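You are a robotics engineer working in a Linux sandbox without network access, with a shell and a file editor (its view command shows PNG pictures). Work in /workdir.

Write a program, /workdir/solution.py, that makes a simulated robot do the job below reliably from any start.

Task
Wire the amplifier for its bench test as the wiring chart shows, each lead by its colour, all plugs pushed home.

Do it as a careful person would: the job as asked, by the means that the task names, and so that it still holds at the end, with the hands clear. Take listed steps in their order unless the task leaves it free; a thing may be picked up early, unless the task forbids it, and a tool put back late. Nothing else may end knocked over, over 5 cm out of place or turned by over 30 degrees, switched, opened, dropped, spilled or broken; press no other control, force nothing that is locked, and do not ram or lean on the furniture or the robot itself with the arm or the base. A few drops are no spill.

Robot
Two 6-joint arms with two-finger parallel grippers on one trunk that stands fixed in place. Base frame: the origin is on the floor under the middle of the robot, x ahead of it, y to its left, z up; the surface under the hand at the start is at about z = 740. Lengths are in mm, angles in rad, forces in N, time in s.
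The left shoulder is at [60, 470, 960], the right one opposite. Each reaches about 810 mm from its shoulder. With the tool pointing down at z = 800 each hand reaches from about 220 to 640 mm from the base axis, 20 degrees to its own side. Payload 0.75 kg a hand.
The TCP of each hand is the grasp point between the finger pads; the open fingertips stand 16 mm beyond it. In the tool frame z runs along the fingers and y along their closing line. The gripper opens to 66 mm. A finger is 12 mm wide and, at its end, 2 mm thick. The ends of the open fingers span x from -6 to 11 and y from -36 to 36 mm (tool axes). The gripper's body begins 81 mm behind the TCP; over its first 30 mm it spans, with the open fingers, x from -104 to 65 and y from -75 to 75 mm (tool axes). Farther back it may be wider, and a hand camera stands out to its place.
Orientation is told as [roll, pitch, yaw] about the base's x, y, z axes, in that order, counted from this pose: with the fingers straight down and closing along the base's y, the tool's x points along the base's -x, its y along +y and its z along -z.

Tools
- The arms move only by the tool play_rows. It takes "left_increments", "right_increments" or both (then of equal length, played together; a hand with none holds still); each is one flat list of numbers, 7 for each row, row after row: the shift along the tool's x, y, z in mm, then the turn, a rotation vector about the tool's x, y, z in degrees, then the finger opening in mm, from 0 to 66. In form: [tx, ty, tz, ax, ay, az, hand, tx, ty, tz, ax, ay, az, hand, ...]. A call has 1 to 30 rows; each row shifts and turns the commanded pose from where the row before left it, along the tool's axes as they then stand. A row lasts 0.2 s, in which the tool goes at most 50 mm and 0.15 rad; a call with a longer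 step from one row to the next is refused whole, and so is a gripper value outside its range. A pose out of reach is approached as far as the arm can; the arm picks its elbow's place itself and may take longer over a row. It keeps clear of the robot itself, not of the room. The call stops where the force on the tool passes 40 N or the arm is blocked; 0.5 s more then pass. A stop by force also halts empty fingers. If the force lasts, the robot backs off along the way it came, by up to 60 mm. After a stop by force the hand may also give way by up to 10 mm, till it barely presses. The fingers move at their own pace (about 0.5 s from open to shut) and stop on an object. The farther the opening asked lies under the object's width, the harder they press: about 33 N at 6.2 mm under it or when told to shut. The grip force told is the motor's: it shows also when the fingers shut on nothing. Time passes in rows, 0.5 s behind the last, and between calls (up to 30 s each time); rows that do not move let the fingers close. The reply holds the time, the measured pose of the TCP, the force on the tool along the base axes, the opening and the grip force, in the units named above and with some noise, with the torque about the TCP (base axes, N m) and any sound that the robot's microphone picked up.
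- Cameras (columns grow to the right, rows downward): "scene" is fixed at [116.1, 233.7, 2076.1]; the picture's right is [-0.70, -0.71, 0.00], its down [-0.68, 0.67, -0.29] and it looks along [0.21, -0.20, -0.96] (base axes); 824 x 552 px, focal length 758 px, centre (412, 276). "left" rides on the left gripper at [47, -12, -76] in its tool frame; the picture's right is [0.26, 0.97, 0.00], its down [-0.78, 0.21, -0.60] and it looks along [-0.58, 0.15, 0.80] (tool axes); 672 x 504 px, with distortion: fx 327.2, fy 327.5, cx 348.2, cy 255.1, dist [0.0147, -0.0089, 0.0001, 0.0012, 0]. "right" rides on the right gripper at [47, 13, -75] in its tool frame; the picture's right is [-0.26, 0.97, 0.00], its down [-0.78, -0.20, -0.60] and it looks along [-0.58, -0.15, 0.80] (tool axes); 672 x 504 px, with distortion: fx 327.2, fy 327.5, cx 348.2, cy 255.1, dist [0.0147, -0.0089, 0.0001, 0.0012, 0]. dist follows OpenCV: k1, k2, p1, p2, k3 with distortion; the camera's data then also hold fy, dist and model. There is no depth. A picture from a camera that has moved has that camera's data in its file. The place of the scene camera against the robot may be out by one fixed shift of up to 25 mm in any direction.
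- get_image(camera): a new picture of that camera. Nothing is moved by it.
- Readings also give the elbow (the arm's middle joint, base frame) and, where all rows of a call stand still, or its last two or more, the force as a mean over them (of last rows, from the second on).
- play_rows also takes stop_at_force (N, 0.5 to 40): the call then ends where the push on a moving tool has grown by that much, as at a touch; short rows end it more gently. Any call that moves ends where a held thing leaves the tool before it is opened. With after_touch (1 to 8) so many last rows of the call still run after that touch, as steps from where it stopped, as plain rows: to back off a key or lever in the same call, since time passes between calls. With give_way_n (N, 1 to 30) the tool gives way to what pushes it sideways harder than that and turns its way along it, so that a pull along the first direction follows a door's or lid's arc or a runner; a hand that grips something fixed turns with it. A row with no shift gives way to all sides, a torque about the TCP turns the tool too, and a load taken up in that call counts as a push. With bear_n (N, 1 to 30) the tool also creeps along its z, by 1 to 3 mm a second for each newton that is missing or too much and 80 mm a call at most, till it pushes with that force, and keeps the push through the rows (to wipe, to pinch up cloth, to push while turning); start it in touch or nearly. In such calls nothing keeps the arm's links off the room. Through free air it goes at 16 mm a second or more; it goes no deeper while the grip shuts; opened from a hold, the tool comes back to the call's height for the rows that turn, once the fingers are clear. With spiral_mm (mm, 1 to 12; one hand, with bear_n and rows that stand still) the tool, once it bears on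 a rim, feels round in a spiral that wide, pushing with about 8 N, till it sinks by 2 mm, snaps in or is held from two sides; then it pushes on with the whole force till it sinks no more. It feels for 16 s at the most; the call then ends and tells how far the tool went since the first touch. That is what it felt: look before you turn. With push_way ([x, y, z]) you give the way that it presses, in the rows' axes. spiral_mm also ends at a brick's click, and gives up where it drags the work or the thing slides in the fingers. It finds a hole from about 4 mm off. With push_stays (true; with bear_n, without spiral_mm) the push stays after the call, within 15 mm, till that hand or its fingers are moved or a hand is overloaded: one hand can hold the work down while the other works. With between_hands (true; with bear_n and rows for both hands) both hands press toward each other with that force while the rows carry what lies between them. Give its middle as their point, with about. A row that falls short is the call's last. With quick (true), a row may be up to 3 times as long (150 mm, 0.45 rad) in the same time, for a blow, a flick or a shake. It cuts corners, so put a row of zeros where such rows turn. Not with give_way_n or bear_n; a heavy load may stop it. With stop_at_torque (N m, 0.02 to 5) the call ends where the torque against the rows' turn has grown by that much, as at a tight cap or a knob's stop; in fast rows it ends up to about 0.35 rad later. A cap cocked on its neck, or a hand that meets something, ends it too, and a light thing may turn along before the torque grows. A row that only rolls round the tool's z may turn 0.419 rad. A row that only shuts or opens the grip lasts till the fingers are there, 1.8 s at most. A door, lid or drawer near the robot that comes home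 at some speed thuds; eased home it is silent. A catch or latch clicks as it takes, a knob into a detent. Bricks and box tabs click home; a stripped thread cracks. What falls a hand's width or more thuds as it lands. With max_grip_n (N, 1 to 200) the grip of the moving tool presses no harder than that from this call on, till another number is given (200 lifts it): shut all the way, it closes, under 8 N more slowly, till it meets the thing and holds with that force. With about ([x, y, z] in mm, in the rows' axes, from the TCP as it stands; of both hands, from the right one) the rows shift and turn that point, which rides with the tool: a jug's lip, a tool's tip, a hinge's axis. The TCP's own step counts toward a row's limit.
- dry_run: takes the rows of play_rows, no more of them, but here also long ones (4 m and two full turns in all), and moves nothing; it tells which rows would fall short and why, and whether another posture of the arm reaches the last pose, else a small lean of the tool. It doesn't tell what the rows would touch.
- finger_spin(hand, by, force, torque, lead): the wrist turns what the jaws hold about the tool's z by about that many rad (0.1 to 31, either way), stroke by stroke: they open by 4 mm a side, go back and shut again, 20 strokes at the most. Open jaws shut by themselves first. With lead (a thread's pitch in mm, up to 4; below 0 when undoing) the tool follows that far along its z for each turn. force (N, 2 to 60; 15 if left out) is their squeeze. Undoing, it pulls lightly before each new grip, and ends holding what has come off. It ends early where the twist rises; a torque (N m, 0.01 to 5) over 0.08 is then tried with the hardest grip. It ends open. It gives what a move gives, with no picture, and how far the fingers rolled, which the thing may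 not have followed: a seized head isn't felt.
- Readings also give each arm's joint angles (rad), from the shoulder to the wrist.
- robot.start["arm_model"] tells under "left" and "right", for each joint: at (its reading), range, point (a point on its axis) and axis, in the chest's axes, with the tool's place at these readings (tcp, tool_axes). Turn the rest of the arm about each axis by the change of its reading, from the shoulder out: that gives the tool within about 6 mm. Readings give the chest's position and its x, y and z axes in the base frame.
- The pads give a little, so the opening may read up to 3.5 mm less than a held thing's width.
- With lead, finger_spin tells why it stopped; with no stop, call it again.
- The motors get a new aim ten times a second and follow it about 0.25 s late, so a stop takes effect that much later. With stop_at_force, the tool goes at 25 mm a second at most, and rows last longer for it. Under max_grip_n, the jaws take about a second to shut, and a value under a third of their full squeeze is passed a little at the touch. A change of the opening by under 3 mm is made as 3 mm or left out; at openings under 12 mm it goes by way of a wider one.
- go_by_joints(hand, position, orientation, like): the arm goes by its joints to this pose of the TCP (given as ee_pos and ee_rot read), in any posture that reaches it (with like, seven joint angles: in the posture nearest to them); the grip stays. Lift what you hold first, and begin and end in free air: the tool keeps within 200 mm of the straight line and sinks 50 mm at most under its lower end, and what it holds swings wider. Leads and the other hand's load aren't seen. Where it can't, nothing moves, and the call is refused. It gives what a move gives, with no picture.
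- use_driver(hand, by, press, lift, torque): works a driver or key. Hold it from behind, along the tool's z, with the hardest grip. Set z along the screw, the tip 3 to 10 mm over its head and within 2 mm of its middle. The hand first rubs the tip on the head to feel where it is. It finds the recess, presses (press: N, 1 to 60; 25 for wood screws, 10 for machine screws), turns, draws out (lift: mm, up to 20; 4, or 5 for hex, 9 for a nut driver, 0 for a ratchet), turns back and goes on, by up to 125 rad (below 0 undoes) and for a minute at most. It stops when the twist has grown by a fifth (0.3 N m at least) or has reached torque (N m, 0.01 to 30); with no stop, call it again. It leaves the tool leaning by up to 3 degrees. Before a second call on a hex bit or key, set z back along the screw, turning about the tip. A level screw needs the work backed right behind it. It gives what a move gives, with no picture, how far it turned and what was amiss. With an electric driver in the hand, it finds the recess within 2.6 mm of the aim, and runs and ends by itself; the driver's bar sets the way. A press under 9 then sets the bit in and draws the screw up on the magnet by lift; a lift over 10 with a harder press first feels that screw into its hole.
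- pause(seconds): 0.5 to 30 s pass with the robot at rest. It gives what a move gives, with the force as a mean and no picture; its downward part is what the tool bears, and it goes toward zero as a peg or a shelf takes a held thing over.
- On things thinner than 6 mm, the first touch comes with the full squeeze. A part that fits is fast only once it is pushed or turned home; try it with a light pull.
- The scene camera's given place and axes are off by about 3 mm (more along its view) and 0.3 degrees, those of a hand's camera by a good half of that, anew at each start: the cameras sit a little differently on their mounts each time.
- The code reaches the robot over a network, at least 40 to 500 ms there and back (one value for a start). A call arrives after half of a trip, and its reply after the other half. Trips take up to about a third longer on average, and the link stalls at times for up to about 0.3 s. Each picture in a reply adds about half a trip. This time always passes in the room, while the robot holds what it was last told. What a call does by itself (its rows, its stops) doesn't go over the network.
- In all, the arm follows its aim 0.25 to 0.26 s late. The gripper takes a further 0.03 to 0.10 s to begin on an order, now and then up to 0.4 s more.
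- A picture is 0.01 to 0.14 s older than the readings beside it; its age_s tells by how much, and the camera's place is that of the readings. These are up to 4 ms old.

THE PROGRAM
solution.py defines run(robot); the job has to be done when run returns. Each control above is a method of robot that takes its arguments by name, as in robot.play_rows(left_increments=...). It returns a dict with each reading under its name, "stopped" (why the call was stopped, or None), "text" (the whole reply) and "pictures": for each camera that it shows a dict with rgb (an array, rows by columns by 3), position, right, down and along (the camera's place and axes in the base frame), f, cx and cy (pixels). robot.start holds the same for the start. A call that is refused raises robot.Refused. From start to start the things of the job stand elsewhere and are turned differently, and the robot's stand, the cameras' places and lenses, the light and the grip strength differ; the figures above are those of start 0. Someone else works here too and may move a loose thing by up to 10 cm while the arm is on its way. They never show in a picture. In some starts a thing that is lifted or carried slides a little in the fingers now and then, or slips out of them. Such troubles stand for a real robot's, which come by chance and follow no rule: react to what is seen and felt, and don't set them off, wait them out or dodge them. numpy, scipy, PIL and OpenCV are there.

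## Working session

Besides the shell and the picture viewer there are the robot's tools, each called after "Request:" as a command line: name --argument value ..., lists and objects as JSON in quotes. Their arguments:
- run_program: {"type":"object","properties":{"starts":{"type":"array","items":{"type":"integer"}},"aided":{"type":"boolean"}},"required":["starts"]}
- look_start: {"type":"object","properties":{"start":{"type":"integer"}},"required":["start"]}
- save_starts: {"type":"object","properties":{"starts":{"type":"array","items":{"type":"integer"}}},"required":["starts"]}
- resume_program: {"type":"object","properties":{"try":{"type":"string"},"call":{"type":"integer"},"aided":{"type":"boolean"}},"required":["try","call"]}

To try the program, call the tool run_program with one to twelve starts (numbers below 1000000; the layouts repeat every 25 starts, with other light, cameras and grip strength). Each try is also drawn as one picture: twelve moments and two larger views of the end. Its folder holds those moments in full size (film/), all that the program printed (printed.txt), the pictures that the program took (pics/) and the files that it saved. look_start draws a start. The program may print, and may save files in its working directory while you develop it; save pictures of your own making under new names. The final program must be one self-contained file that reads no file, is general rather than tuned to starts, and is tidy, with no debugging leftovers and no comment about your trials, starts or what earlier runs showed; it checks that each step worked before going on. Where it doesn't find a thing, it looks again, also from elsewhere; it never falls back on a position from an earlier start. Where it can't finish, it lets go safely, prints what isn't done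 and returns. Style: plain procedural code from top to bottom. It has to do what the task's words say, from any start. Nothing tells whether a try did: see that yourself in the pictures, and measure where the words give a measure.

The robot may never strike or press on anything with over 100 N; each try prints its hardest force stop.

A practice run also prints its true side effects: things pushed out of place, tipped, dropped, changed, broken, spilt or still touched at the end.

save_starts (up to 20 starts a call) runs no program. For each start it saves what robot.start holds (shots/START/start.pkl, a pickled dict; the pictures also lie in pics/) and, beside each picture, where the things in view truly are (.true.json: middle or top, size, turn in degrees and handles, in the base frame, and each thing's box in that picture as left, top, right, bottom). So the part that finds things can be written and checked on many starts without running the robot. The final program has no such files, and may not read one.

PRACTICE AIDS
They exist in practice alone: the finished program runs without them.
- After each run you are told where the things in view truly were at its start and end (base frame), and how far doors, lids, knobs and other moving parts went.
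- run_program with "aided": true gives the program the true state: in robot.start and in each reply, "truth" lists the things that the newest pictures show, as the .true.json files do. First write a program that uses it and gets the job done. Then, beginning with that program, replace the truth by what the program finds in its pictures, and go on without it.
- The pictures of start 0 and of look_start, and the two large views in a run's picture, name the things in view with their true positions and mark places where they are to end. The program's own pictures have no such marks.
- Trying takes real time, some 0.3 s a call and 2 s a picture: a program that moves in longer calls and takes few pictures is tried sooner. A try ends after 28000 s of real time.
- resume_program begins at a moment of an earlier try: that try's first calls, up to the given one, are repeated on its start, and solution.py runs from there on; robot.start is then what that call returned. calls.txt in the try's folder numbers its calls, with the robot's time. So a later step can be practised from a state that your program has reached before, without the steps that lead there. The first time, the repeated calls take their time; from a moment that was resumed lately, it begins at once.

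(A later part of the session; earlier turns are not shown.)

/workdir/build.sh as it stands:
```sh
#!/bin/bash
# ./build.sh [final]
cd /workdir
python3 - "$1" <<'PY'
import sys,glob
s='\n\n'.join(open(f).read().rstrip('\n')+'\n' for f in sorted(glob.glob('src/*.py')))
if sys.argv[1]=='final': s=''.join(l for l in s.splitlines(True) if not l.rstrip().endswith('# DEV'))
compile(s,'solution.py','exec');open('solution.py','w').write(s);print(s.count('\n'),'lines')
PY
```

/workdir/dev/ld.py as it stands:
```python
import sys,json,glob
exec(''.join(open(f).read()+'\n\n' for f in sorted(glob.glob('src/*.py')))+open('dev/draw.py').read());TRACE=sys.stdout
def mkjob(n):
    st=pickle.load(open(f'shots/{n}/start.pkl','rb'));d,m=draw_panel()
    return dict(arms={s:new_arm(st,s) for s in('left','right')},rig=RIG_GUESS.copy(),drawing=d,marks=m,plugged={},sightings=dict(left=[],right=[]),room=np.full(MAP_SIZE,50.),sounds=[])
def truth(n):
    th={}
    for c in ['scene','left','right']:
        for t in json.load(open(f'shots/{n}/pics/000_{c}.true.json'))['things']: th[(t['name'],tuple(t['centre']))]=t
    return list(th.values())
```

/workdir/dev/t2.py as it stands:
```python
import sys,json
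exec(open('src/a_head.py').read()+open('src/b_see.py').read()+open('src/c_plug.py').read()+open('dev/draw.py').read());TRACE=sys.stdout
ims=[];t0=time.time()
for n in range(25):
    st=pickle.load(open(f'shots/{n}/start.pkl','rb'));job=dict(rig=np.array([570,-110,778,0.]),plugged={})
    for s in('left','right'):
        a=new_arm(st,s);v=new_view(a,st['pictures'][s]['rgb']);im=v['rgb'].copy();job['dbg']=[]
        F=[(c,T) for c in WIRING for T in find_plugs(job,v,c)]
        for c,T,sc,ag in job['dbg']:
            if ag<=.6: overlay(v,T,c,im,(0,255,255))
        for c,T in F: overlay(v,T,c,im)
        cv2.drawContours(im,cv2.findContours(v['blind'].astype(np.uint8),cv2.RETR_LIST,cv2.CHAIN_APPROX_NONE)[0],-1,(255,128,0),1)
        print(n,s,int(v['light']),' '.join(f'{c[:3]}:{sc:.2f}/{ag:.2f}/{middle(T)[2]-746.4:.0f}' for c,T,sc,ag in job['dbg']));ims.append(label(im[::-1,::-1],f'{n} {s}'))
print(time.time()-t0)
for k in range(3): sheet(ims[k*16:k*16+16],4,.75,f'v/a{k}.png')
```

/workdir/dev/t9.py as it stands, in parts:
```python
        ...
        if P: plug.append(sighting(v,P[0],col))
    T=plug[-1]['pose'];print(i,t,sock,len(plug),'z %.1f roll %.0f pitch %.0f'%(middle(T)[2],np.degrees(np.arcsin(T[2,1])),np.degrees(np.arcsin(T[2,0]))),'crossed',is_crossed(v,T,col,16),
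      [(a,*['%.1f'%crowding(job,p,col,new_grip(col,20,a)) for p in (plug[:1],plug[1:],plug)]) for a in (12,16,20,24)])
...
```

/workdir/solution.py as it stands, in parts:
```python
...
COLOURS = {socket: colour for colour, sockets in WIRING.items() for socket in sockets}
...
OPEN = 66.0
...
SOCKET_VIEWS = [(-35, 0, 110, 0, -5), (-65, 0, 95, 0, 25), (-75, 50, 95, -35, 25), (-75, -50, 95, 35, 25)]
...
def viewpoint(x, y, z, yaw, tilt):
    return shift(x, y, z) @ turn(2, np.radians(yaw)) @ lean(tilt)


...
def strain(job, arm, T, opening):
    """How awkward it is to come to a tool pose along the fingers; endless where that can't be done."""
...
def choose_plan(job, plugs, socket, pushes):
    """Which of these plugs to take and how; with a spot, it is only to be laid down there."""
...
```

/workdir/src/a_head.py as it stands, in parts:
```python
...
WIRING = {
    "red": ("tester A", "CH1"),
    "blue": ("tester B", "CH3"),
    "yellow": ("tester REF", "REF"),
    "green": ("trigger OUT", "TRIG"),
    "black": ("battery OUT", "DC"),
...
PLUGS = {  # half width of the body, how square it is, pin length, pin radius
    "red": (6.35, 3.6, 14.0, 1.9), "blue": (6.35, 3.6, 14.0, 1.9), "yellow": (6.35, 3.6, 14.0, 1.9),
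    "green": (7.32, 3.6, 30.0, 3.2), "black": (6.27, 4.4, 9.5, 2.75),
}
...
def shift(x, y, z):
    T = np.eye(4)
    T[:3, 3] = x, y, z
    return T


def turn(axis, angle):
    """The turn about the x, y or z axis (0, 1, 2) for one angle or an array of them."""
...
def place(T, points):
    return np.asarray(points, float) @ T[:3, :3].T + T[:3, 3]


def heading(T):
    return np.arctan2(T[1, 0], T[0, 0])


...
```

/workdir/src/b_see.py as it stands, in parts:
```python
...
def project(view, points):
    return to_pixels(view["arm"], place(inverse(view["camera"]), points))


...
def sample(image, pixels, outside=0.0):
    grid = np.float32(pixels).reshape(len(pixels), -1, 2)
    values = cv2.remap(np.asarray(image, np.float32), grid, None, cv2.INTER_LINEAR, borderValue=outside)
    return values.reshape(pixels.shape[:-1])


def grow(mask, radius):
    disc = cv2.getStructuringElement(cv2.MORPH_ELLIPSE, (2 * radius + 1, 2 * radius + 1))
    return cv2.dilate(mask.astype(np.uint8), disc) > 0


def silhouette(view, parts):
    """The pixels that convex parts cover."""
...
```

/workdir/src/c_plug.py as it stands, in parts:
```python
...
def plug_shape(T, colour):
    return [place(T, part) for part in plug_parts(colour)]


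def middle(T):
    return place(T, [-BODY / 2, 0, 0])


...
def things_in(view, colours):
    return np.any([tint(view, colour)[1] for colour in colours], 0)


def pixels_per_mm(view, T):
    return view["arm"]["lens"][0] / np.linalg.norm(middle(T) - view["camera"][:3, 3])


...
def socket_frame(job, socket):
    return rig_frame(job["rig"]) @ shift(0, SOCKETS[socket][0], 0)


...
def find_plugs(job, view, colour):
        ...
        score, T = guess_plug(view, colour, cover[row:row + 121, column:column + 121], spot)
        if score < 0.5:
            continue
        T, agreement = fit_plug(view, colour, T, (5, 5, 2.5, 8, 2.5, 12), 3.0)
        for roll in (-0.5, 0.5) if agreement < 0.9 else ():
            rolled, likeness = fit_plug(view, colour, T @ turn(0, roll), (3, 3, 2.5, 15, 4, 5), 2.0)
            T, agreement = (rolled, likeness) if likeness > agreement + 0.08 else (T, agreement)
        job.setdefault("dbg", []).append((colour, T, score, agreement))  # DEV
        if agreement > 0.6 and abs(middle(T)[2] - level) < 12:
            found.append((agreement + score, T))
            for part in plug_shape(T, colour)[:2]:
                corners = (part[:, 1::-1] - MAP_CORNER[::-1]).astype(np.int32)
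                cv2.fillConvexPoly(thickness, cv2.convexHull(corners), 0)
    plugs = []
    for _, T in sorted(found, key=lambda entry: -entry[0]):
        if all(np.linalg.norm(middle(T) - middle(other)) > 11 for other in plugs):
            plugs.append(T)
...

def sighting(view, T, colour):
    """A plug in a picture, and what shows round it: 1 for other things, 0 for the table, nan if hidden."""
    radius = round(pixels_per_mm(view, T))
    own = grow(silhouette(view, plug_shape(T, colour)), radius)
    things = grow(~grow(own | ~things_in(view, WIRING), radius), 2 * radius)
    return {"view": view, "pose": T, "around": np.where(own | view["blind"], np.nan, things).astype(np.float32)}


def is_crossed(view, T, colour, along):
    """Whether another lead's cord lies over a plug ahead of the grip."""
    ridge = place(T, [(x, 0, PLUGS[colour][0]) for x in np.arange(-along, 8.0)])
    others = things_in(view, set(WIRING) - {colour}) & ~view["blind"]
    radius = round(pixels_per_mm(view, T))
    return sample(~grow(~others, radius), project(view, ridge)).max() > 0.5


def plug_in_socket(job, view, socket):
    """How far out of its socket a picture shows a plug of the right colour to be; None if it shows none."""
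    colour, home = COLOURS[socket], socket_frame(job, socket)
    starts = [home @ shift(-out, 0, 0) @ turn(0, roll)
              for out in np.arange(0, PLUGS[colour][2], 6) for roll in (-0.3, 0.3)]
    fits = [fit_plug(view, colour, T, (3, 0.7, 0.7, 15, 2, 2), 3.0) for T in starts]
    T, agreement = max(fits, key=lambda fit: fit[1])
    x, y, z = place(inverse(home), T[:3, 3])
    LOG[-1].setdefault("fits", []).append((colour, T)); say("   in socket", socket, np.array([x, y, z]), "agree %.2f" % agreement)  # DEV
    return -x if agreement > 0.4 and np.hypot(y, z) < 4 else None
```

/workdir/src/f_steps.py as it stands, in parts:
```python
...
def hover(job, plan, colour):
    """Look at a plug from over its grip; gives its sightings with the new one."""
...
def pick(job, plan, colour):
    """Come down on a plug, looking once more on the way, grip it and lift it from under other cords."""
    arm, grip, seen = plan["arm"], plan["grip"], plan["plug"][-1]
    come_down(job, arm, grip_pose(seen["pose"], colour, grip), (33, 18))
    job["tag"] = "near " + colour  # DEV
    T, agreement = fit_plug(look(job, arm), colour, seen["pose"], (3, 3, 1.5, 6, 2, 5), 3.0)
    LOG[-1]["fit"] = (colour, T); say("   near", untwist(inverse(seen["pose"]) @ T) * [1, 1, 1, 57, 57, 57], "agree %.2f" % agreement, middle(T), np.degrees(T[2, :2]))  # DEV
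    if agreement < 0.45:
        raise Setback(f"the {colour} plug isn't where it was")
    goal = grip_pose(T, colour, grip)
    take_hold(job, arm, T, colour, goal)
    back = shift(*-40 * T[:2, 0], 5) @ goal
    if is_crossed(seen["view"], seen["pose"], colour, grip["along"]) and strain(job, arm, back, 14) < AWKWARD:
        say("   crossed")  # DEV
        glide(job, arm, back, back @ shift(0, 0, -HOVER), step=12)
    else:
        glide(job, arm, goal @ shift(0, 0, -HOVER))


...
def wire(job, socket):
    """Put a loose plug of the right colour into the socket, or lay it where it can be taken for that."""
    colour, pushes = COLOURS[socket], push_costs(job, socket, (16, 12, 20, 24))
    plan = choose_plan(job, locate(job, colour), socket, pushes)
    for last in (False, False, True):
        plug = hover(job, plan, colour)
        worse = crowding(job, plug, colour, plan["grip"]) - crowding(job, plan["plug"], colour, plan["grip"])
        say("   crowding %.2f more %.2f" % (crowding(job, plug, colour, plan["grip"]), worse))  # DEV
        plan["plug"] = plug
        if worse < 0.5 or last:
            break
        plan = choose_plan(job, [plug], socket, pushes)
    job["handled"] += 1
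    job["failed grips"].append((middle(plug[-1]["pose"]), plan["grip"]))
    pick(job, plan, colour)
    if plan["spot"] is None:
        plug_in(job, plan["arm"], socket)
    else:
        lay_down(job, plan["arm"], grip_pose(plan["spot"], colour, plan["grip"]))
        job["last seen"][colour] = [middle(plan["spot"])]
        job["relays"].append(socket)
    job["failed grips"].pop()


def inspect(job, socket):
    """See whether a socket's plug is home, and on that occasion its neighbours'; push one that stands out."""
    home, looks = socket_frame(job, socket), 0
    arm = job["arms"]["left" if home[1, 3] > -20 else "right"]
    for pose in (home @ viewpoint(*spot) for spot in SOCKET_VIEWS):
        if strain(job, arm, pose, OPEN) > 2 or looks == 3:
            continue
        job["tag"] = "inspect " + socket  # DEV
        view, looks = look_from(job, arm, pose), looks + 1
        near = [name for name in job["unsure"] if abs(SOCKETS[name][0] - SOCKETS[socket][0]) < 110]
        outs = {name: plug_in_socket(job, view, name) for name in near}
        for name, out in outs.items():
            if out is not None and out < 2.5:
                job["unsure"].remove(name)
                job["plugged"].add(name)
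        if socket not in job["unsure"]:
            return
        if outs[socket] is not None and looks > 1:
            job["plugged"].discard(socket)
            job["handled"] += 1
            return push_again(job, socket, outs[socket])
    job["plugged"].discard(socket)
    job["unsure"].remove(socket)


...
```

View /workdir/v/a.png

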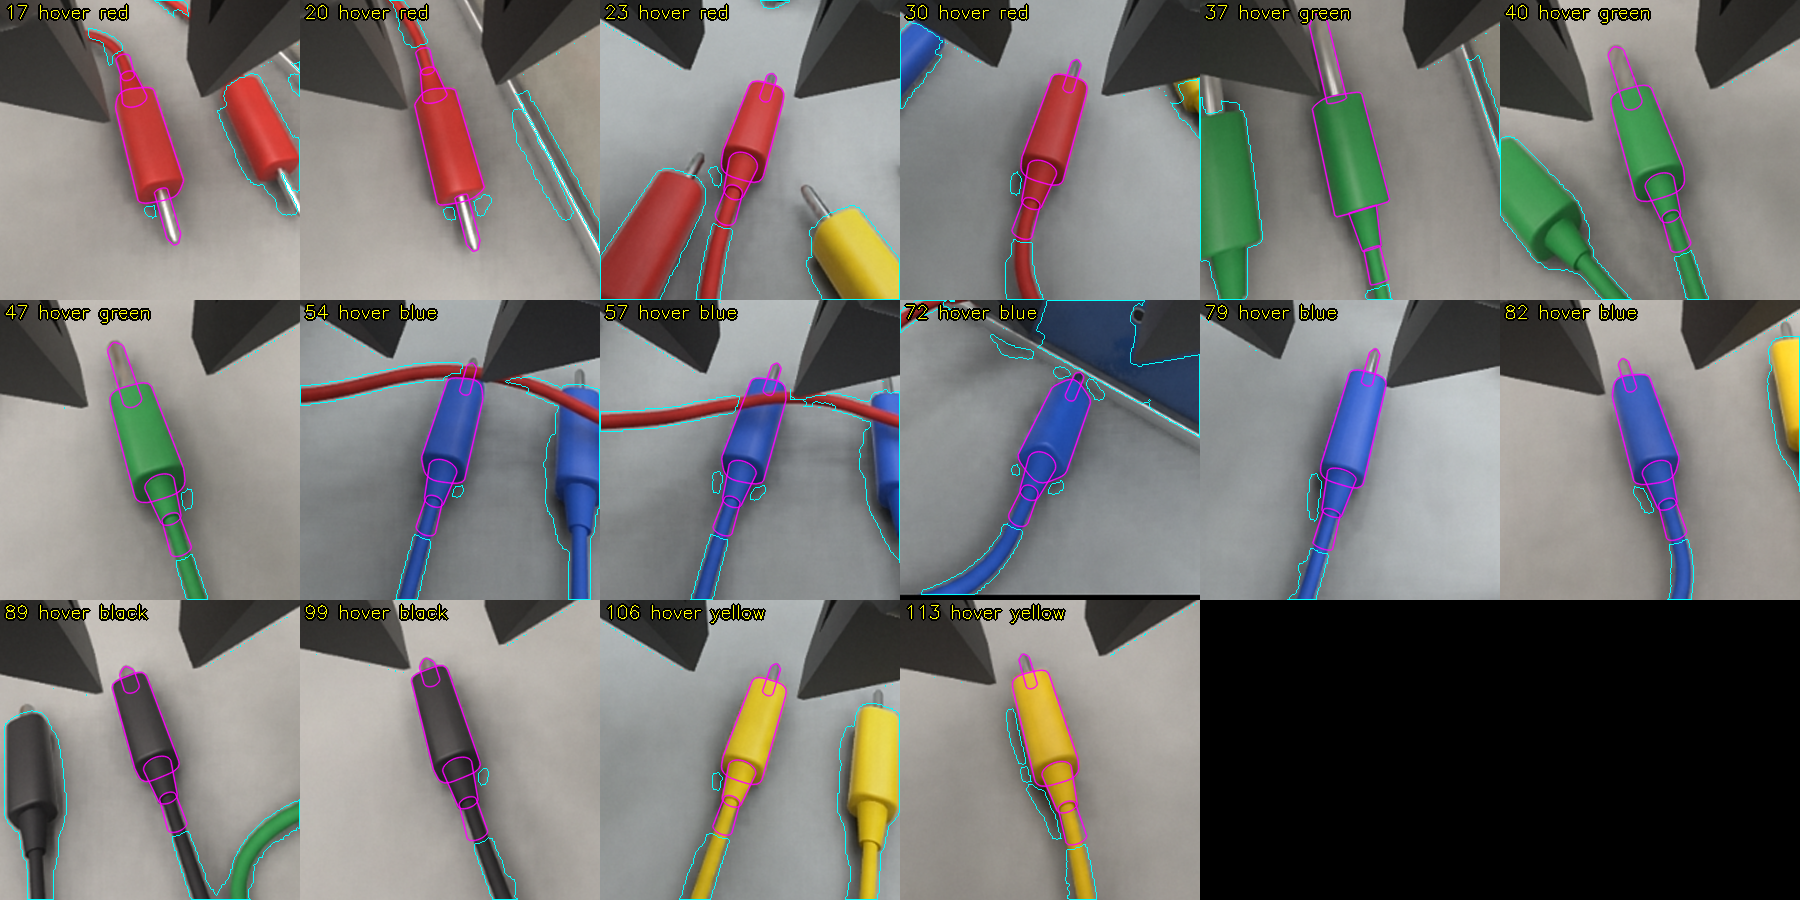

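```bash
cd /workdir && python3 - <<'E'
f='src/c_plug.py';s=open(f).read()
i=s.index('def sighting(');j=s.index('def plug_in_socket(')
s=s[:i]+'''def sighting(view, T, colour):
    """A plug in a picture, and what shows round it: 1 for other things, 0 for the table, nan if hidden.

    Dark patches that keep close to a plug or a coloured cord are taken for shadows.
    """
    mm = round(pixels_per_mm(view, T))
    own = grow(silhouette(view, plug_shape(T, colour)), mm)
    coloured, dark = (~grow(own | view["blind"] | ~things_in(view, colours), mm)
                      for colours in (set(WIRING) - {"black"}, ["black"]))
    _, patches = cv2.connectedComponents(np.uint8(dark))
    things = coloured | np.isin(patches, patches[dark & ~grow(coloured | own, 7 * mm)])
    around = np.where(own | view["blind"], np.nan, grow(things, 2 * mm))
    return {"view": view, "pose": T, "around": around.astype(np.float32)}


def is_crossed(seen, colour, along):
    """Whether something reaches over a plug ahead of the grip."""
    half = PLUGS[colour][0]
    flanks = place(seen["pose"], [(x, y, 0) for x in range(-along, 12) for y in (-half - 3, half + 3)])
    return (sample(seen["around"], project(seen["view"], flanks + [0, 0, half])) > 0.5).sum() > 2


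'''+s[j:]
s=s.replace('''    flanks = place(seen["pose"], [(x, y, 0) for x in range(-along, 12) for y in (-half - 3, half + 3)])
    return (sample(seen["around"], project(seen["view"], flanks + [0, 0, half])) > 0.5).sum() > 2''','''    top = shift(*seen["pose"][:3, 3] + [0, 0, half]) @ turn(2, heading(seen["pose"]))
    flanks = place(top, [(x, y, 0) for x in range(-along, 12) for y in (-half - 3, half + 3)])
    return (sample(seen["around"], project(seen["view"], flanks)) > 0.5).sum() > 2''')
open(f,'w').write(s)
f='src/f_steps.py';s=open(f).read()
s=s.replace('is_crossed(seen["view"], seen["pose"], colour, grip["along"])','is_crossed(seen, colour, grip["along"])');open(f,'w').write(s)
E
sed -i 's/is_crossed(v,T,col,16)/is_crossed(plug[-1],col,16)/' dev/t9.py; python3 dev/t9.py 012 | grep hover | cut -c1-200; python3 dev/t2.py | cut -c1-220 | tail -52
```

```text
17 hover red tester A 2 z 746.7 roll 0 pitch 1 crossed False [(12, '0.0', '0.0', '0.0'), (16, '0.0', '0.0', '0.0'), (20, '0.0', '0.0', '0.0'), (24, '0.0', '0.0', '0.0')]
20 hover red tester A 2 z 746.4 roll -0 pitch 1 crossed False [(12, '0.0', '0.0', '0.0'), (16, '0.0', '0.0', '0.0'), (20, '0.0', '0.0', '0.0'), (24, '0.0', '0.0', '0.0')]
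23 hover red tester A 2 z 745.4 roll 1 pitch -1 crossed False [(12, '0.0', '0.0', '0.0'), (16, '0.0', '0.0', '0.0'), (20, '0.0', '0.0', '0.0'), (24, '0.0', '0.0', '0.0')]
30 hover red CH1 2 z 746.3 roll 1 pitch -1 crossed False [(12, '0.0', '0.0', '0.0'), (16, '0.0', '0.0', '0.0'), (20, '0.0', '0.0', '0.0'), (24, '0.0', '0.0', '0.0')]
37 hover green trigger OUT 2 z 747.1 roll -0 pitch 0 crossed False [(12, '0.0', '0.0', '0.0'), (16, '0.0', '0.0', '0.0'), (20, '0.0', '0.0', '0.0'), (24, '0.0', '0.0', '0.0')]
40 hover green trigger OUT 2 z 748.3 roll -1 pitch -1 crossed False [(12, '0.0', '0.0', '0.0'), (16, '0.0', '0.0', '0.0'), (20, '0.0', '0.0', '0.0'), (24, '0.0', '0.0', '0.0')]
47 hover green TRIG 2 z 748.5 roll -1 pitch -1 crossed False [(12, '0.0', '0.0', '0.0'), (16, '0.0', '0.0', '0.0'), (20, '0.0', '0.0', '0.0'), (24, '0.0', '0.0', '0.0')]
54 hover blue tester B 2 z 744.2 roll -3 pitch -3 crossed True [(12, '4.9', '0.0', '2.1'), (16, '5.1', '0.0', '2.2'), (20, '4.4', '0.0', '1.7'), (24, '1.7', '0.0', '0.5')]
57 hover blue tester B 2 z 746.6 roll 1 pitch -0 crossed True [(12, '4.4', '4.4', '3.6'), (16, '4.9', '4.0', '3.6'), (20, '4.7', '3.1', '3.4'), (24, '4.0', '1.2', '2.1')]
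72 hover blue tester B 2 z 749.3 roll -44 pitch 0 crossed False [(12, '0.0', '0.0', '0.0'), (16, '0.0', '0.0', '0.0'), (20, '0.0', '0.0', '0.0'), (24, '0.0', '0.0', '0.0')]
79 hover blue CH3 2 z 747.3 roll 1 pitch -2 crossed False [(12, '0.0', '0.0', '0.0'), (16, '0.0', '0.0', '0.0'), (20, '0.0', '0.0', '0.0'), (24, '0.0', '0.0', '0.0')]
82 hover blue CH3 2 z 747.7 roll -67 pitch -1 crossed False [(12, '0.0', '0.0', '0.0'), (16, '0.0', '0.0', '0.0'), (20, '0.0', '0.0', '0.0'), (24, '0.0', '0.0', '0.0')]
89 hover black battery OUT 2 z 747.2 roll -1 pitch -1 crossed False [(12, '0.0', '0.0', '0.0'), (16, '0.0', '0.0', '0.0'), (20, '0.0', '0.0', '0.0'), (24, '0.0', '0.0', '0.0')]
99 hover black DC 2 z 747.1 roll 1 pitch -1 crossed False [(12, '0.0', '0.0', '0.0'), (16, '0.0', '0.0', '0.0'), (20, '0.0', '0.0', '0.0'), (24, '0.0', '0.0', '0.0')]
106 hover yellow tester REF 2 z 746.1 roll 3 pitch -1 crossed False [(12, '0.0', '0.0', '0.0'), (16, '0.0', '0.0', '0.0'), (20, '0.0', '0.0', '0.0'), (24, '0.0', '0.0', '0.0')]
113 hover yellow REF 2 z 746.8 roll -1 pitch -0 crossed False [(12, '0.0', '0.0', '0.0'), (16, '0.0', '0.0', '0.0'), (20, '0.0', '0.0', '0.0'), (24, '0.0', '0.0', '0.0')]
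0 left 164 blu:0.66/1.00/-0 blu:0.69/1.00/-0 yel:0.77/0.95/-1
0 right 149 blu:0.67/0.88/-0 blu:0.67/0.90/-1 yel:0.58/0.74/0 bla:0.75/1.00/-0 bla:0.78/1.00/-0
1 left 174 blu:0.84/0.98/-0 blu:0.84/1.00/-1 yel:0.77/0.96/-1 yel:0.78/0.91/-1 bla:0.69/1.00/-2 bla:0.51/0.63/0
1 right 215 blu:0.80/0.89/-1 blu:0.84/0.88/-1 gre:0.84/1.00/-0 gre:0.83/0.96/0
2 left 152 red:0.79/1.00/-1 red:0.83/0.96/-1 blu:0.79/0.92/-1 yel:0.86/0.91/-1 yel:0.81/0.85/-1 bla:0.60/0.98/-2
2 right 152 red:0.81/0.98/-1 red:0.57/0.77/-0 blu:0.79/0.89/-0 blu:0.78/0.97/-1 gre:0.68/0.87/0 gre:0.65/0.87/1 bla:0.50/0.00/-0 bla:0.51/0.00/-0 bla:0.53/0.38/-0 bla:0.51/0.00/-0
3 left 149 red:0.77/0.98/-1 red:0.81/0.96/-1 blu:0.50/0.00/-0 yel:0.78/0.76/-1 gre:0.69/0.86/-0 bla:0.60/0.83/-0
3 right 151 blu:0.59/0.95/-0 gre:0.73/0.89/0 gre:0.74/0.87/0 bla:0.51/0.37/1 bla:0.62/1.00/-1 bla:0.52/0.37/1 bla:0.51/0.37/1 bla:0.57/0.38/0
4 left 134 blu:0.72/0.93/-1 blu:0.68/0.95/-1 yel:0.86/0.95/-1
4 right 145 blu:0.60/0.91/-1 gre:0.68/0.86/0 bla:0.74/1.00/-0 bla:0.69/1.00/-1
5 left 190 red:0.83/0.93/-1 red:0.81/0.95/-1 blu:0.64/0.86/-1 blu:0.63/0.90/-1 yel:0.84/1.00/-1 yel:0.84/0.97/-2 bla:0.50/0.50/-0 bla:0.51/0.54/0
5 right 169 red:0.85/0.93/-1 gre:0.82/0.89/0 gre:0.80/0.88/0 bla:0.80/1.00/-1
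6 left 155 red:0.71/1.00/-1 red:0.69/1.00/-1 yel:0.64/0.89/0
6 right 154 red:0.51/0.72/-1 blu:0.60/0.82/-1 yel:0.76/0.93/-2 yel:0.72/0.89/-1 gre:0.73/0.91/0 gre:0.72/0.96/-1 bla:0.76/1.00/-1 bla:0.79/1.00/-1
7 left 163 red:0.67/1.00/-0 blu:0.88/0.98/-1 blu:0.89/0.96/-1 yel:0.73/0.88/-0
7 right 154 red:0.81/0.92/-1 red:0.68/0.97/-0 blu:0.80/0.82/0 gre:0.80/0.85/-0 gre:0.80/0.91/0 bla:0.64/1.00/-1
8 left 164 blu:0.54/0.00/-0 blu:0.65/0.56/2 blu:0.54/0.00/-0 blu:0.65/0.36/-1
8 right 178 blu:0.69/0.98/-1 blu:0.55/0.95/1 yel:0.70/0.84/-0 bla:0.51/0.50/-0 bla:0.80/0.98/-0 bla:0.78/1.00/-0 bla:0.50/0.50/-0
9 left 165 red:0.79/0.94/-1 blu:0.88/0.97/-1 blu:0.89/0.97/-1 yel:0.86/0.97/-1 bla:0.51/0.37/-0 bla:0.51/0.37/-0 bla:0.50/0.35/-0 bla:0.51/0.37/-0 bla:0.50/0.35/0
9 right 188 red:0.85/0.88/-0 red:0.66/0.89/-1 blu:0.82/0.94/-2 blu:0.83/0.98/-1 gre:0.84/1.00/0 gre:0.84/0.98/0 bla:0.59/1.00/-0
10 left 144 red:0.73/0.88/-1 red:0.86/0.88/-1 blu:0.75/0.98/-1 blu:0.74/0.99/-1 yel:0.81/0.99/0 gre:0.65/0.97/1
10 right 136 blu:0.55/0.89/0 yel:0.84/0.95/-1 yel:0.86/0.97/-2 gre:0.80/0.91/-0 gre:0.81/0.91/0 bla:0.82/1.00/-0 bla:0.79/1.00/-1
11 left 133 red:0.67/0.98/-1 blu:0.79/0.98/-1 blu:0.79/0.94/-1 yel:0.67/1.00/-0 yel:0.70/0.98/-0 bla:0.50/0.49/0 bla:0.70/1.00/-0
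11 right 158 blu:0.87/0.94/-1 blu:0.88/0.92/-1 gre:0.79/0.96/-0 gre:0.78/0.93/0 bla:0.62/1.00/-0 bla:0.61/1.00/-0
12 left 190 red:0.65/0.96/-1 red:0.70/0.94/-1 blu:0.67/0.96/-1 blu:0.78/0.92/-2 yel:0.89/0.89/-2 bla:0.77/1.00/-4 bla:0.75/0.86/-1
12 right 186 red:0.74/0.88/-0 red:0.72/0.81/-0 blu:0.60/0.83/-1 blu:0.66/0.84/-0 gre:0.76/0.96/-0 gre:0.52/0.72/0 bla:0.68/1.00/-0
13 left 157 red:0.72/0.98/-1 red:0.76/0.97/-1 blu:0.79/0.97/-1 blu:0.81/0.99/-1 blu:0.53/0.40/0 blu:0.53/0.40/0 yel:0.69/0.95/-1
13 right 149 blu:0.54/0.62/-0 yel:0.69/0.81/-0 gre:0.66/0.97/0 gre:0.76/0.94/-0 bla:0.75/1.00/-1 bla:0.78/1.00/-1
14 left 156 red:0.61/0.91/-1 red:0.68/0.98/-1 yel:0.68/0.95/-1 yel:0.71/0.95/-1 bla:0.52/0.52/-0 bla:0.52/0.54/-0
14 right 156 blu:0.64/0.86/-0 gre:0.83/0.94/-1 gre:0.80/0.83/-1
15 left 156 blu:0.79/0.98/-0 blu:0.77/0.96/-0 yel:0.72/0.88/-1 yel:0.69/0.86/-1 bla:0.71/0.96/-0 bla:0.52/0.46/-0 bla:0.52/0.48/-0 bla:0.51/0.48/-0
15 right 169 bla:0.71/1.00/-1 bla:0.69/1.00/-1
16 left 185 red:0.50/0.39/-0 red:0.70/0.94/-1 blu:0.84/0.94/-1
16 right 210 yel:0.71/0.80/-0 yel:0.67/0.88/-0 bla:0.81/1.00/-1 bla:0.50/0.51/0 bla:0.50/0.54/0
17 left 158 blu:0.89/1.00/-1 yel:0.64/0.98/-1 yel:0.69/0.95/-0 bla:0.52/0.48/0 bla:0.53/0.52/0 bla:0.53/0.52/0
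17 right 168 blu:0.82/0.98/-1 yel:0.73/0.90/-1 yel:0.75/0.80/-0 bla:0.50/0.47/-0 bla:0.51/0.51/0
18 left 187 red:0.73/0.91/-0 blu:0.72/0.95/-1 blu:0.84/0.94/-1 yel:0.86/0.99/-1
18 right 156 red:0.68/0.98/-1 blu:0.70/0.89/-1 bla:0.51/0.51/-0 bla:0.61/0.52/0 bla:0.62/1.00/-0 bla:0.51/0.51/-0 bla:0.61/1.00/-0 bla:0.51/0.51/-0
19 left 150 red:0.66/1.00/-1 red:0.65/0.93/-1 blu:0.66/0.96/-0 blu:0.65/0.94/-1 yel:0.75/0.92/-1 yel:0.69/0.94/-1 bla:0.52/0.52/0 bla:0.51/0.52/0
19 right 164 gre:0.81/0.91/-1 gre:0.81/0.92/-1
20 left 188 red:0.66/0.90/-1 red:0.58/0.37/-0 blu:0.80/0.93/-2 blu:0.86/0.95/-2 gre:0.76/0.86/-0 gre:0.77/0.86/-0
20 right 189 gre:0.59/0.86/1 gre:0.83/0.99/-0 bla:0.61/0.45/0 bla:0.61/0.45/0
21 left 182 red:0.66/0.99/-0 red:0.61/0.84/-1 red:0.65/0.99/-0 blu:0.72/0.98/-1 blu:0.70/0.98/-1 yel:0.89/0.92/-1 gre:0.76/0.86/0 gre:0.77/0.90/-0 bla:0.50/0.44/0 bla:0.51/0.47/0 bla:0.50/0.46/0
21 right 187 gre:0.89/1.00/0 gre:0.88/1.00/0 bla:0.71/1.00/-0 bla:0.52/0.38/0
22 left 182 red:0.77/0.96/-1 red:0.71/0.94/-1 yel:0.78/0.77/-0 bla:0.52/0.45/-0 bla:0.52/0.45/0 bla:0.61/0.66/-3
22 right 176 blu:0.83/0.94/-1 blu:0.52/0.93/-1 gre:0.53/0.88/1 bla:0.76/1.00/-0 bla:0.75/1.00/-0
23 left 155 red:0.76/1.00/-0 red:0.71/1.00/-1 blu:0.77/1.00/-0 blu:0.73/1.00/-0 yel:0.81/0.99/-1 yel:0.82/0.99/-1 gre:0.52/0.88/1 gre:0.69/0.91/2
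23 right 152 yel:0.77/0.92/-1 yel:0.74/0.61/-1 gre:0.79/0.89/-0 bla:0.50/0.41/0
24 left 160 red:0.66/0.92/-1 blu:0.55/0.97/-1 blu:0.79/0.94/-1 yel:0.84/0.95/-1 yel:0.77/0.83/-0
24 right 138 yel:0.82/0.98/-1 yel:0.85/0.98/-1 bla:0.80/1.00/-0 bla:0.50/0.59/0
32.84167814254761
```

```bash
cd /workdir && python3 - <<'E'
def sub(f,a,b):
    s=open(f).read();assert s.count(a)==1,(f,a);open(f,'w').write(s.replace(a,b))
sub('src/f_steps.py','''    for last in (False, False, True):
        plug = hover(job, plan, colour)
''','''    failed = job["failed grips"]
    for last in (False, False, True):
        job["failed grips"] = failed + [(middle(plan["plug"][-1]["pose"]), plan["grip"])]
        plug = hover(job, plan, colour)
''')
sub('src/f_steps.py','''        plan = choose_plan(job, [plug], socket, pushes)
    job["handled"] += 1
    job["failed grips"].append((middle(plug[-1]["pose"]), plan["grip"]))
''','''        job["failed grips"].pop()
        plan = choose_plan(job, [plug], socket, pushes)
    job["handled"] += 1
''')
sub('src/f_steps.py','''    failed = job["failed grips"]
''','')
sub('src/f_steps.py','''        job["failed grips"] = failed + [(middle(plan["plug"][-1]["pose"]), plan["grip"])]
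''','''        job["failed grips"].append((middle(plan["plug"][-1]["pose"]), plan["grip"]))
''')
sub('src/c_plug.py','''        if agreement > 0.6 and abs(''','''        if agreement > 0.6 and agreement + score > 1.22 and abs(''')
E
./build.sh; python3 -m pyflakes solution.py 2>/dev/null | head; python3 - <<'E'
import os;os.chdir('/workdir')
exec(open('dev/ld.py').read())
job=mkjob(1);job['plugged']=set()
for rig in ([560,-110,778,0],[560,-180,778,0.05],[560,-40,778,-.05],[495,-110,778,0]):
  job['rig']=np.array(rig,float)
  for s in COLOURS:
    home=socket_frame(job,s);arm=job['arms']['left' if home[1,3]>-20 else 'right']
    print(rig,s,arm['side'],['%.1f'%strain(job,arm,home@viewpoint(*sp),OPEN) for sp in SOCKET_VIEWS])
E
```

```text
1491 lines
[560, -110, 778, 0] tester A left ['0.8', '0.1', '0.3', '0.2']
[560, -110, 778, 0] CH1 left ['inf', '0.7', '0.2', 'inf']
[560, -110, 778, 0] tester B left ['inf', '0.1', '0.2', '0.4']
[560, -110, 778, 0] CH3 right ['inf', '0.2', 'inf', '0.2']
[560, -110, 778, 0] tester REF left ['inf', '0.2', '0.2', 'inf']
[560, -110, 778, 0] REF right ['inf', '0.1', '0.7', '0.2']
[560, -110, 778, 0] trigger OUT right ['0.2', '0.3', '0.1', '0.2']
[560, -110, 778, 0] TRIG right ['1.4', '0.1', '0.2', '0.3']
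[560, -110, 778, 0] battery OUT right ['0.1', '0.4', '0.1', '0.1']
[560, -110, 778, 0] DC right ['0.5', '0.2', '0.1', '0.3']
[560, -180, 778, 0.05] tester A left ['inf', '0.1', '0.2', '0.6']
[560, -180, 778, 0.05] CH1 right ['inf', '0.3', 'inf', '0.2']
[560, -180, 778, 0.05] tester B left ['inf', '0.2', '0.2', 'inf']
[560, -180, 778, 0.05] CH3 right ['inf', '0.1', '0.3', '0.2']
[560, -180, 778, 0.05] tester REF left ['inf', '0.4', '0.2', 'inf']
[560, -180, 778, 0.05] REF right ['0.9', '0.1', '0.1', '0.3']
[560, -180, 778, 0.05] trigger OUT right ['0.2', '0.3', '0.1', '0.1']
[560, -180, 778, 0.05] TRIG right ['0.4', '0.2', '0.1', '0.3']
[560, -180, 778, 0.05] battery OUT right ['0.2', '0.3', '0.2', '0.1']
[560, -180, 778, 0.05] DC right ['0.3', '0.2', '0.1', '0.2']
[560, -40, 778, -0.05] tester A left ['0.5', '0.2', '0.2', '0.1']
[560, -40, 778, -0.05] CH1 left ['inf', '0.2', '0.2', 'inf']
[560, -40, 778, -0.05] tester B left ['0.9', '0.2', '0.2', '0.1']
[560, -40, 778, -0.05] CH3 left ['inf', 'inf', '0.2', 'inf']
[560, -40, 778, -0.05] tester REF left ['inf', '0.1', '0.2', '0.2']
[560, -40, 778, -0.05] REF right ['inf', '0.3', 'inf', '0.2']
[560, -40, 778, -0.05] trigger OUT right ['0.3', '0.2', '0.1', '0.3']
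[560, -40, 778, -0.05] TRIG right ['inf', '0.1', 'inf', '0.2']
[560, -40, 778, -0.05] battery OUT right ['0.1', '0.3', '0.1', '0.3']
[560, -40, 778, -0.05] DC right ['inf', '0.1', '0.4', '0.3']
[495, -110, 778, 0] tester A left ['0.2', '0.1', '0.4', '0.1']
[495, -110, 778, 0] CH1 left ['inf', '0.2', '0.2', 'inf']
[495, -110, 778, 0] tester B left ['0.3', '0.1', '0.4', '0.2']
[495, -110, 778, 0] CH3 right ['inf', '0.1', '1.0', '0.2']
[495, -110, 778, 0] tester REF left ['0.9', '0.1', '0.3', '0.4']
[495, -110, 778, 0] REF right ['0.5', '0.1', '0.2', '0.3']
[495, -110, 778, 0] trigger OUT right ['0.1', '0.4', '0.1', '0.4']
[495, -110, 778, 0] TRIG right ['0.2', '0.1', '0.1', '0.4']
[495, -110, 778, 0] battery OUT right ['0.1', '0.6', '0.2', '0.2']
[495, -110, 778, 0] DC right ['0.1', '0.2', '0.1', '0.5']
```

```bash
cd /workdir && python3 - <<'E'
def sub(f,a,b):
    s=open(f).read();assert s.count(a)==1,(f,a);open(f,'w').write(s.replace(a,b))
sub('src/f_steps.py','''    home, looks = socket_frame(job, socket), 0
    arm = job["arms"]["left" if home[1, 3] > -20 else "right"]
    for pose in (home @ viewpoint(*spot) for spot in SOCKET_VIEWS):
        if strain(job, arm, pose, OPEN) > 2 or looks == 3:
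''','''    looks = 0
    for pose in [socket_frame(job, socket) @ viewpoint(*spot) for spot in SOCKET_VIEWS]:
        arm = min(job["arms"].values(), key=lambda each: strain(job, each, pose, OPEN) + each["parked"] / 2)
        if strain(job, arm, pose, OPEN) > 2:
''')
E
./build.sh
```

```text
1491 lines
```

Request:
run_program --starts '[3,12,20]'

```text
start 3: the program ran to its end; ended at 591 s after 477 calls; force stops 0; side effects: none; picture: runs/013_start3/film.png
truly, at the start (base frame, mm): red lead middle [449.0, 199.0, 743.0]; red plug middle [527.0, 85.0, 746.0], turned 37.0 degrees; red plug middle [493.0, 68.0, 746.0], turned -163.0 degrees; blue lead middle [368.0, 58.0, 743.0]; blue plug middle [468.0, -37.0, 746.0], turned 45.0 degrees; blue plug middle [438.0, -61.0, 746.0], turned 45.0 degrees; yellow lead middle [310.0, 139.0, 744.0]; yellow plug middle [306.0, 1.0, 746.0], turned 170.0 degrees; yellow plug middle [272.0, 7.0, 746.0], turned 129.0 degrees; green lead middle [504.0, -310.0, 743.0]; green plug middle [491.0, -165.0, 747.0], turned 19.0 degrees; green plug middle [454.0, -173.0, 747.0], turned -174.0 degrees; black lead middle [312.0, -290.0, 743.0]; black plug middle [346.0, -158.0, 746.0], turned 3.0 degrees; black plug middle [308.0, -154.0, 746.0], turned 163.0 degrees
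truly, at the end (base frame, mm): red lead middle [433.0, 168.0, 756.0]; red plug middle [541.0, 70.0, 778.0], turned 89.0 degrees; red plug middle [541.0, 260.0, 778.0], turned -91.0 degrees; blue lead middle [439.0, 89.0, 757.0]; blue plug middle [541.0, -33.0, 778.0], turned 89.0 degrees; blue plug middle [540.0, 210.0, 778.0], turned -91.0 degrees; yellow lead middle [421.0, 37.0, 758.0]; yellow plug middle [541.0, 160.0, 778.0], turned 114.0 degrees; yellow plug middle [541.0, -86.0, 778.0], turned -89.0 degrees; green lead middle [421.0, -217.0, 755.0]; green plug middle [549.0, -138.0, 778.0], turned -69.0 degrees; green plug middle [549.0, -290.0, 778.0], turned -88.0 degrees; black lead middle [415.0, -294.0, 756.0]; black plug middle [538.0, -395.0, 777.0], turned -79.0 degrees; black plug middle [538.0, -190.0, 777.0], turned -61.0 degrees; finger link middle [369.0, -635.0, 778.0], turned 90.0 degrees
the blue plug isn't where it was
All ten plugs are home.

start 12: the program ran to its end; ended at 899 s after 665 calls; force stops 0; side effects: none; picture: runs/013_start12/film.png
truly, at the start (base frame, mm): red lead middle [523.0, 129.0, 743.0]; red plug middle [511.0, -11.0, 746.0], turned -15.0 degrees; red plug middle [477.0, 5.0, 746.0], turned 145.0 degrees; blue lead middle [452.0, 0.0, 743.0]; blue plug middle [421.0, -137.0, 746.0], turned 134.0 degrees; blue plug middle [391.0, -114.0, 746.0], turned -28.0 degrees; yellow lead middle [289.0, 75.0, 743.0]; yellow plug middle [331.0, -57.0, 746.0], turned 20.0 degrees; yellow plug middle [294.0, -63.0, 746.0], turned 20.0 degrees; green lead middle [529.0, -310.0, 743.0]; green plug middle [531.0, -162.0, 747.0], turned 23.0 degrees; green plug middle [495.0, -173.0, 747.0],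 turned -170.0 degrees; black lead middle [382.0, -365.0, 743.0]; black plug middle [409.0, -232.0, 746.0], turned 7.0 degrees; black plug middle [371.0, -230.0, 746.0], turned 166.0 degrees; wiring chart middle [750.0, -140.0, 891.0], turned -93.0 degrees
truly, at the end (base frame, mm): red lead middle [499.0, 150.0, 757.0]; red plug middle [541.0, 210.0, 778.0], turned 98.0 degrees; red plug middle [541.0, 20.0, 778.0], turned 91.0 degrees; blue lead middle [443.0, 37.0, 756.0]; blue plug middle [541.0, -84.0, 778.0], turned -91.0 degrees; blue plug middle [541.0, 160.0, 778.0], turned 103.0 degrees; yellow lead middle [439.0, -12.0, 760.0]; yellow plug middle [541.0, -136.0, 778.0], turned -90.0 degrees; yellow plug middle [540.0, 110.0, 778.0], turned 88.0 degrees; green lead middle [433.0, -287.0, 757.0]; green plug middle [549.0, -188.0, 778.0], turned 109.0 degrees; green plug middle [549.0, -340.0, 778.0], turned -90.0 degrees; black lead middle [417.0, -347.0, 757.0]; black plug middle [538.0, -445.0, 778.0], turned -86.0 degrees; black plug middle [538.0, -240.0, 778.0], turned -95.0 degrees; finger link middle [369.0, -685.0, 778.0], turned 90.0 degrees
the blue plug isn't where it was
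the blue plug doesn't go into CH3
All ten plugs are home.

start 20: the program ran to its end; ended at 623 s after 436 calls; force stops 0; side effects: none; picture: runs/013_start20/film.png
truly, at the start (base frame, mm): red lead middle [427.0, 167.0, 743.0]; red plug middle [452.0, 31.0, 746.0], turned 11.0 degrees; red plug middle [416.0, 31.0, 746.0], turned 167.0 degrees; blue lead middle [388.0, 144.0, 744.0]; blue plug middle [372.0, 7.0, 746.0], turned -1.0 degrees; blue plug middle [336.0, 17.0, 746.0], turned -7.0 degrees; yellow lead middle [313.0, 132.0, 743.0]; yellow plug middle [291.0, -5.0, 746.0], turned -7.0 degrees; yellow plug middle [255.0, 7.0, 746.0], turned -7.0 degrees; green lead middle [327.0, -219.0, 743.0]; green plug middle [416.0, -103.0, 747.0], turned -21.0 degrees; green plug middle [383.0, -84.0, 747.0], turned 145.0 degrees; black lead middle [340.0, -281.0, 744.0]; black plug middle [329.0, -145.0, 747.0], turned -27.0 degrees; black plug middle [293.0, -153.0, 746.0], turned -178.0 degrees; wiring chart middle [701.0, -90.0, 891.0], turned -87.0 degrees
truly, at the end (base frame, mm): red lead middle [446.0, 198.0, 757.0]; red plug middle [491.0, 70.0, 778.0], turned 75.0 degrees; red plug middle [491.0, 260.0, 778.0], turned -90.0 degrees; blue lead middle [394.0, 88.0, 757.0]; blue plug middle [491.0, -34.0, 778.0], turned 89.0 degrees; blue plug middle [491.0, 210.0, 778.0], turned -92.0 degrees; yellow lead middle [371.0, 38.0, 757.0]; yellow plug middle [490.0, 160.0, 778.0], turned -101.0 degrees; yellow plug middle [491.0, -86.0, 778.0], turned -94.0 degrees; green lead middle [360.0, -216.0, 756.0]; green plug middle [499.0, -290.0, 778.0], turned -87.0 degrees; green plug middle [499.0, -138.0, 778.0], turned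 -55.0 degrees; black lead middle [393.0, -301.0, 759.0]; black plug middle [488.0, -190.0, 778.0], turned -91.0 degrees; black plug middle [488.0, -395.0, 777.0], turned -86.0 degrees; finger link middle [318.0, -635.0, 778.0], turned 90.0 degrees
All ten plugs are home.
```

```bash
cd /workdir; ls -la --time-style=full-iso runs/013*/ | grep -v "^total\| \.\.$" | cut -c24-; for s in 3 12 20; do python3 - <<E
import os,glob
f=sorted(glob.glob('runs/013_start$s/pics/*.png'));print(len(f))
E
done; cat > dev/tr.sh <<'E'
#!/bin/bash
grep -v "^     c\|^        pin\|^        miss\|   way\|tips\|marks\|not registered" /workdir/runs/$1/trace.txt | cut -c1-190 | sed 's/array//g'
E
chmod +x dev/tr.sh
```

```text
nt    4096 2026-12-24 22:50:45.580036491 +0000 .
nt   14451 1970-01-01 00:00:00.000000000 +0000 calls.txt
nt    4096 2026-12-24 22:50:45.520036488 +0000 film
nt 1231566 1970-01-01 00:00:00.000000000 +0000 film.png
nt 2074103 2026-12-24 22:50:12.904034929 +0000 log.pkl
nt   12288 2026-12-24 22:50:10.835576684 +0000 pics
nt      91 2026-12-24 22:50:12.903093475 +0000 printed.txt
nt   72688 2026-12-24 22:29:33.435140706 +0000 solution.py
nt  183782 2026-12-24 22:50:12.903093475 +0000 trace.txt


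nt    4096 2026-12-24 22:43:36.040015956 +0000 .
nt    9415 1970-01-01 00:00:00.000000000 +0000 calls.txt
nt    4096 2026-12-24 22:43:35.996015954 +0000 film
nt 1325115 1970-01-01 00:00:00.000000000 +0000 film.png
nt 2046737 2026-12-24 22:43:17.168015054 +0000 log.pkl
nt    4096 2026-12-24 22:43:14.869086507 +0000 pics
nt      24 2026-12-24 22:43:17.165954949 +0000 printed.txt
nt   72688 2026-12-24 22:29:31.638063859 +0000 solution.py
nt  121796 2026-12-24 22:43:17.165954949 +0000 trace.txt


nt    4096 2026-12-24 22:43:36.564015981 +0000 .
nt   10310 1970-01-01 00:00:00.000000000 +0000 calls.txt
nt    4096 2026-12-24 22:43:36.516015979 +0000 film
nt 1268322 1970-01-01 00:00:00.000000000 +0000 film.png
nt 2050364 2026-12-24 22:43:18.334246570 +0000 log.pkl
nt    4096 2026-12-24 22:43:16.141100312 +0000 pics
nt      57 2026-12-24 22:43:18.329065912 +0000 printed.txt
nt   72688 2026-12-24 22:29:33.114533279 +0000 solution.py
nt  132941 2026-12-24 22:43:18.329065912 +0000 trace.txt
87
117
80
```

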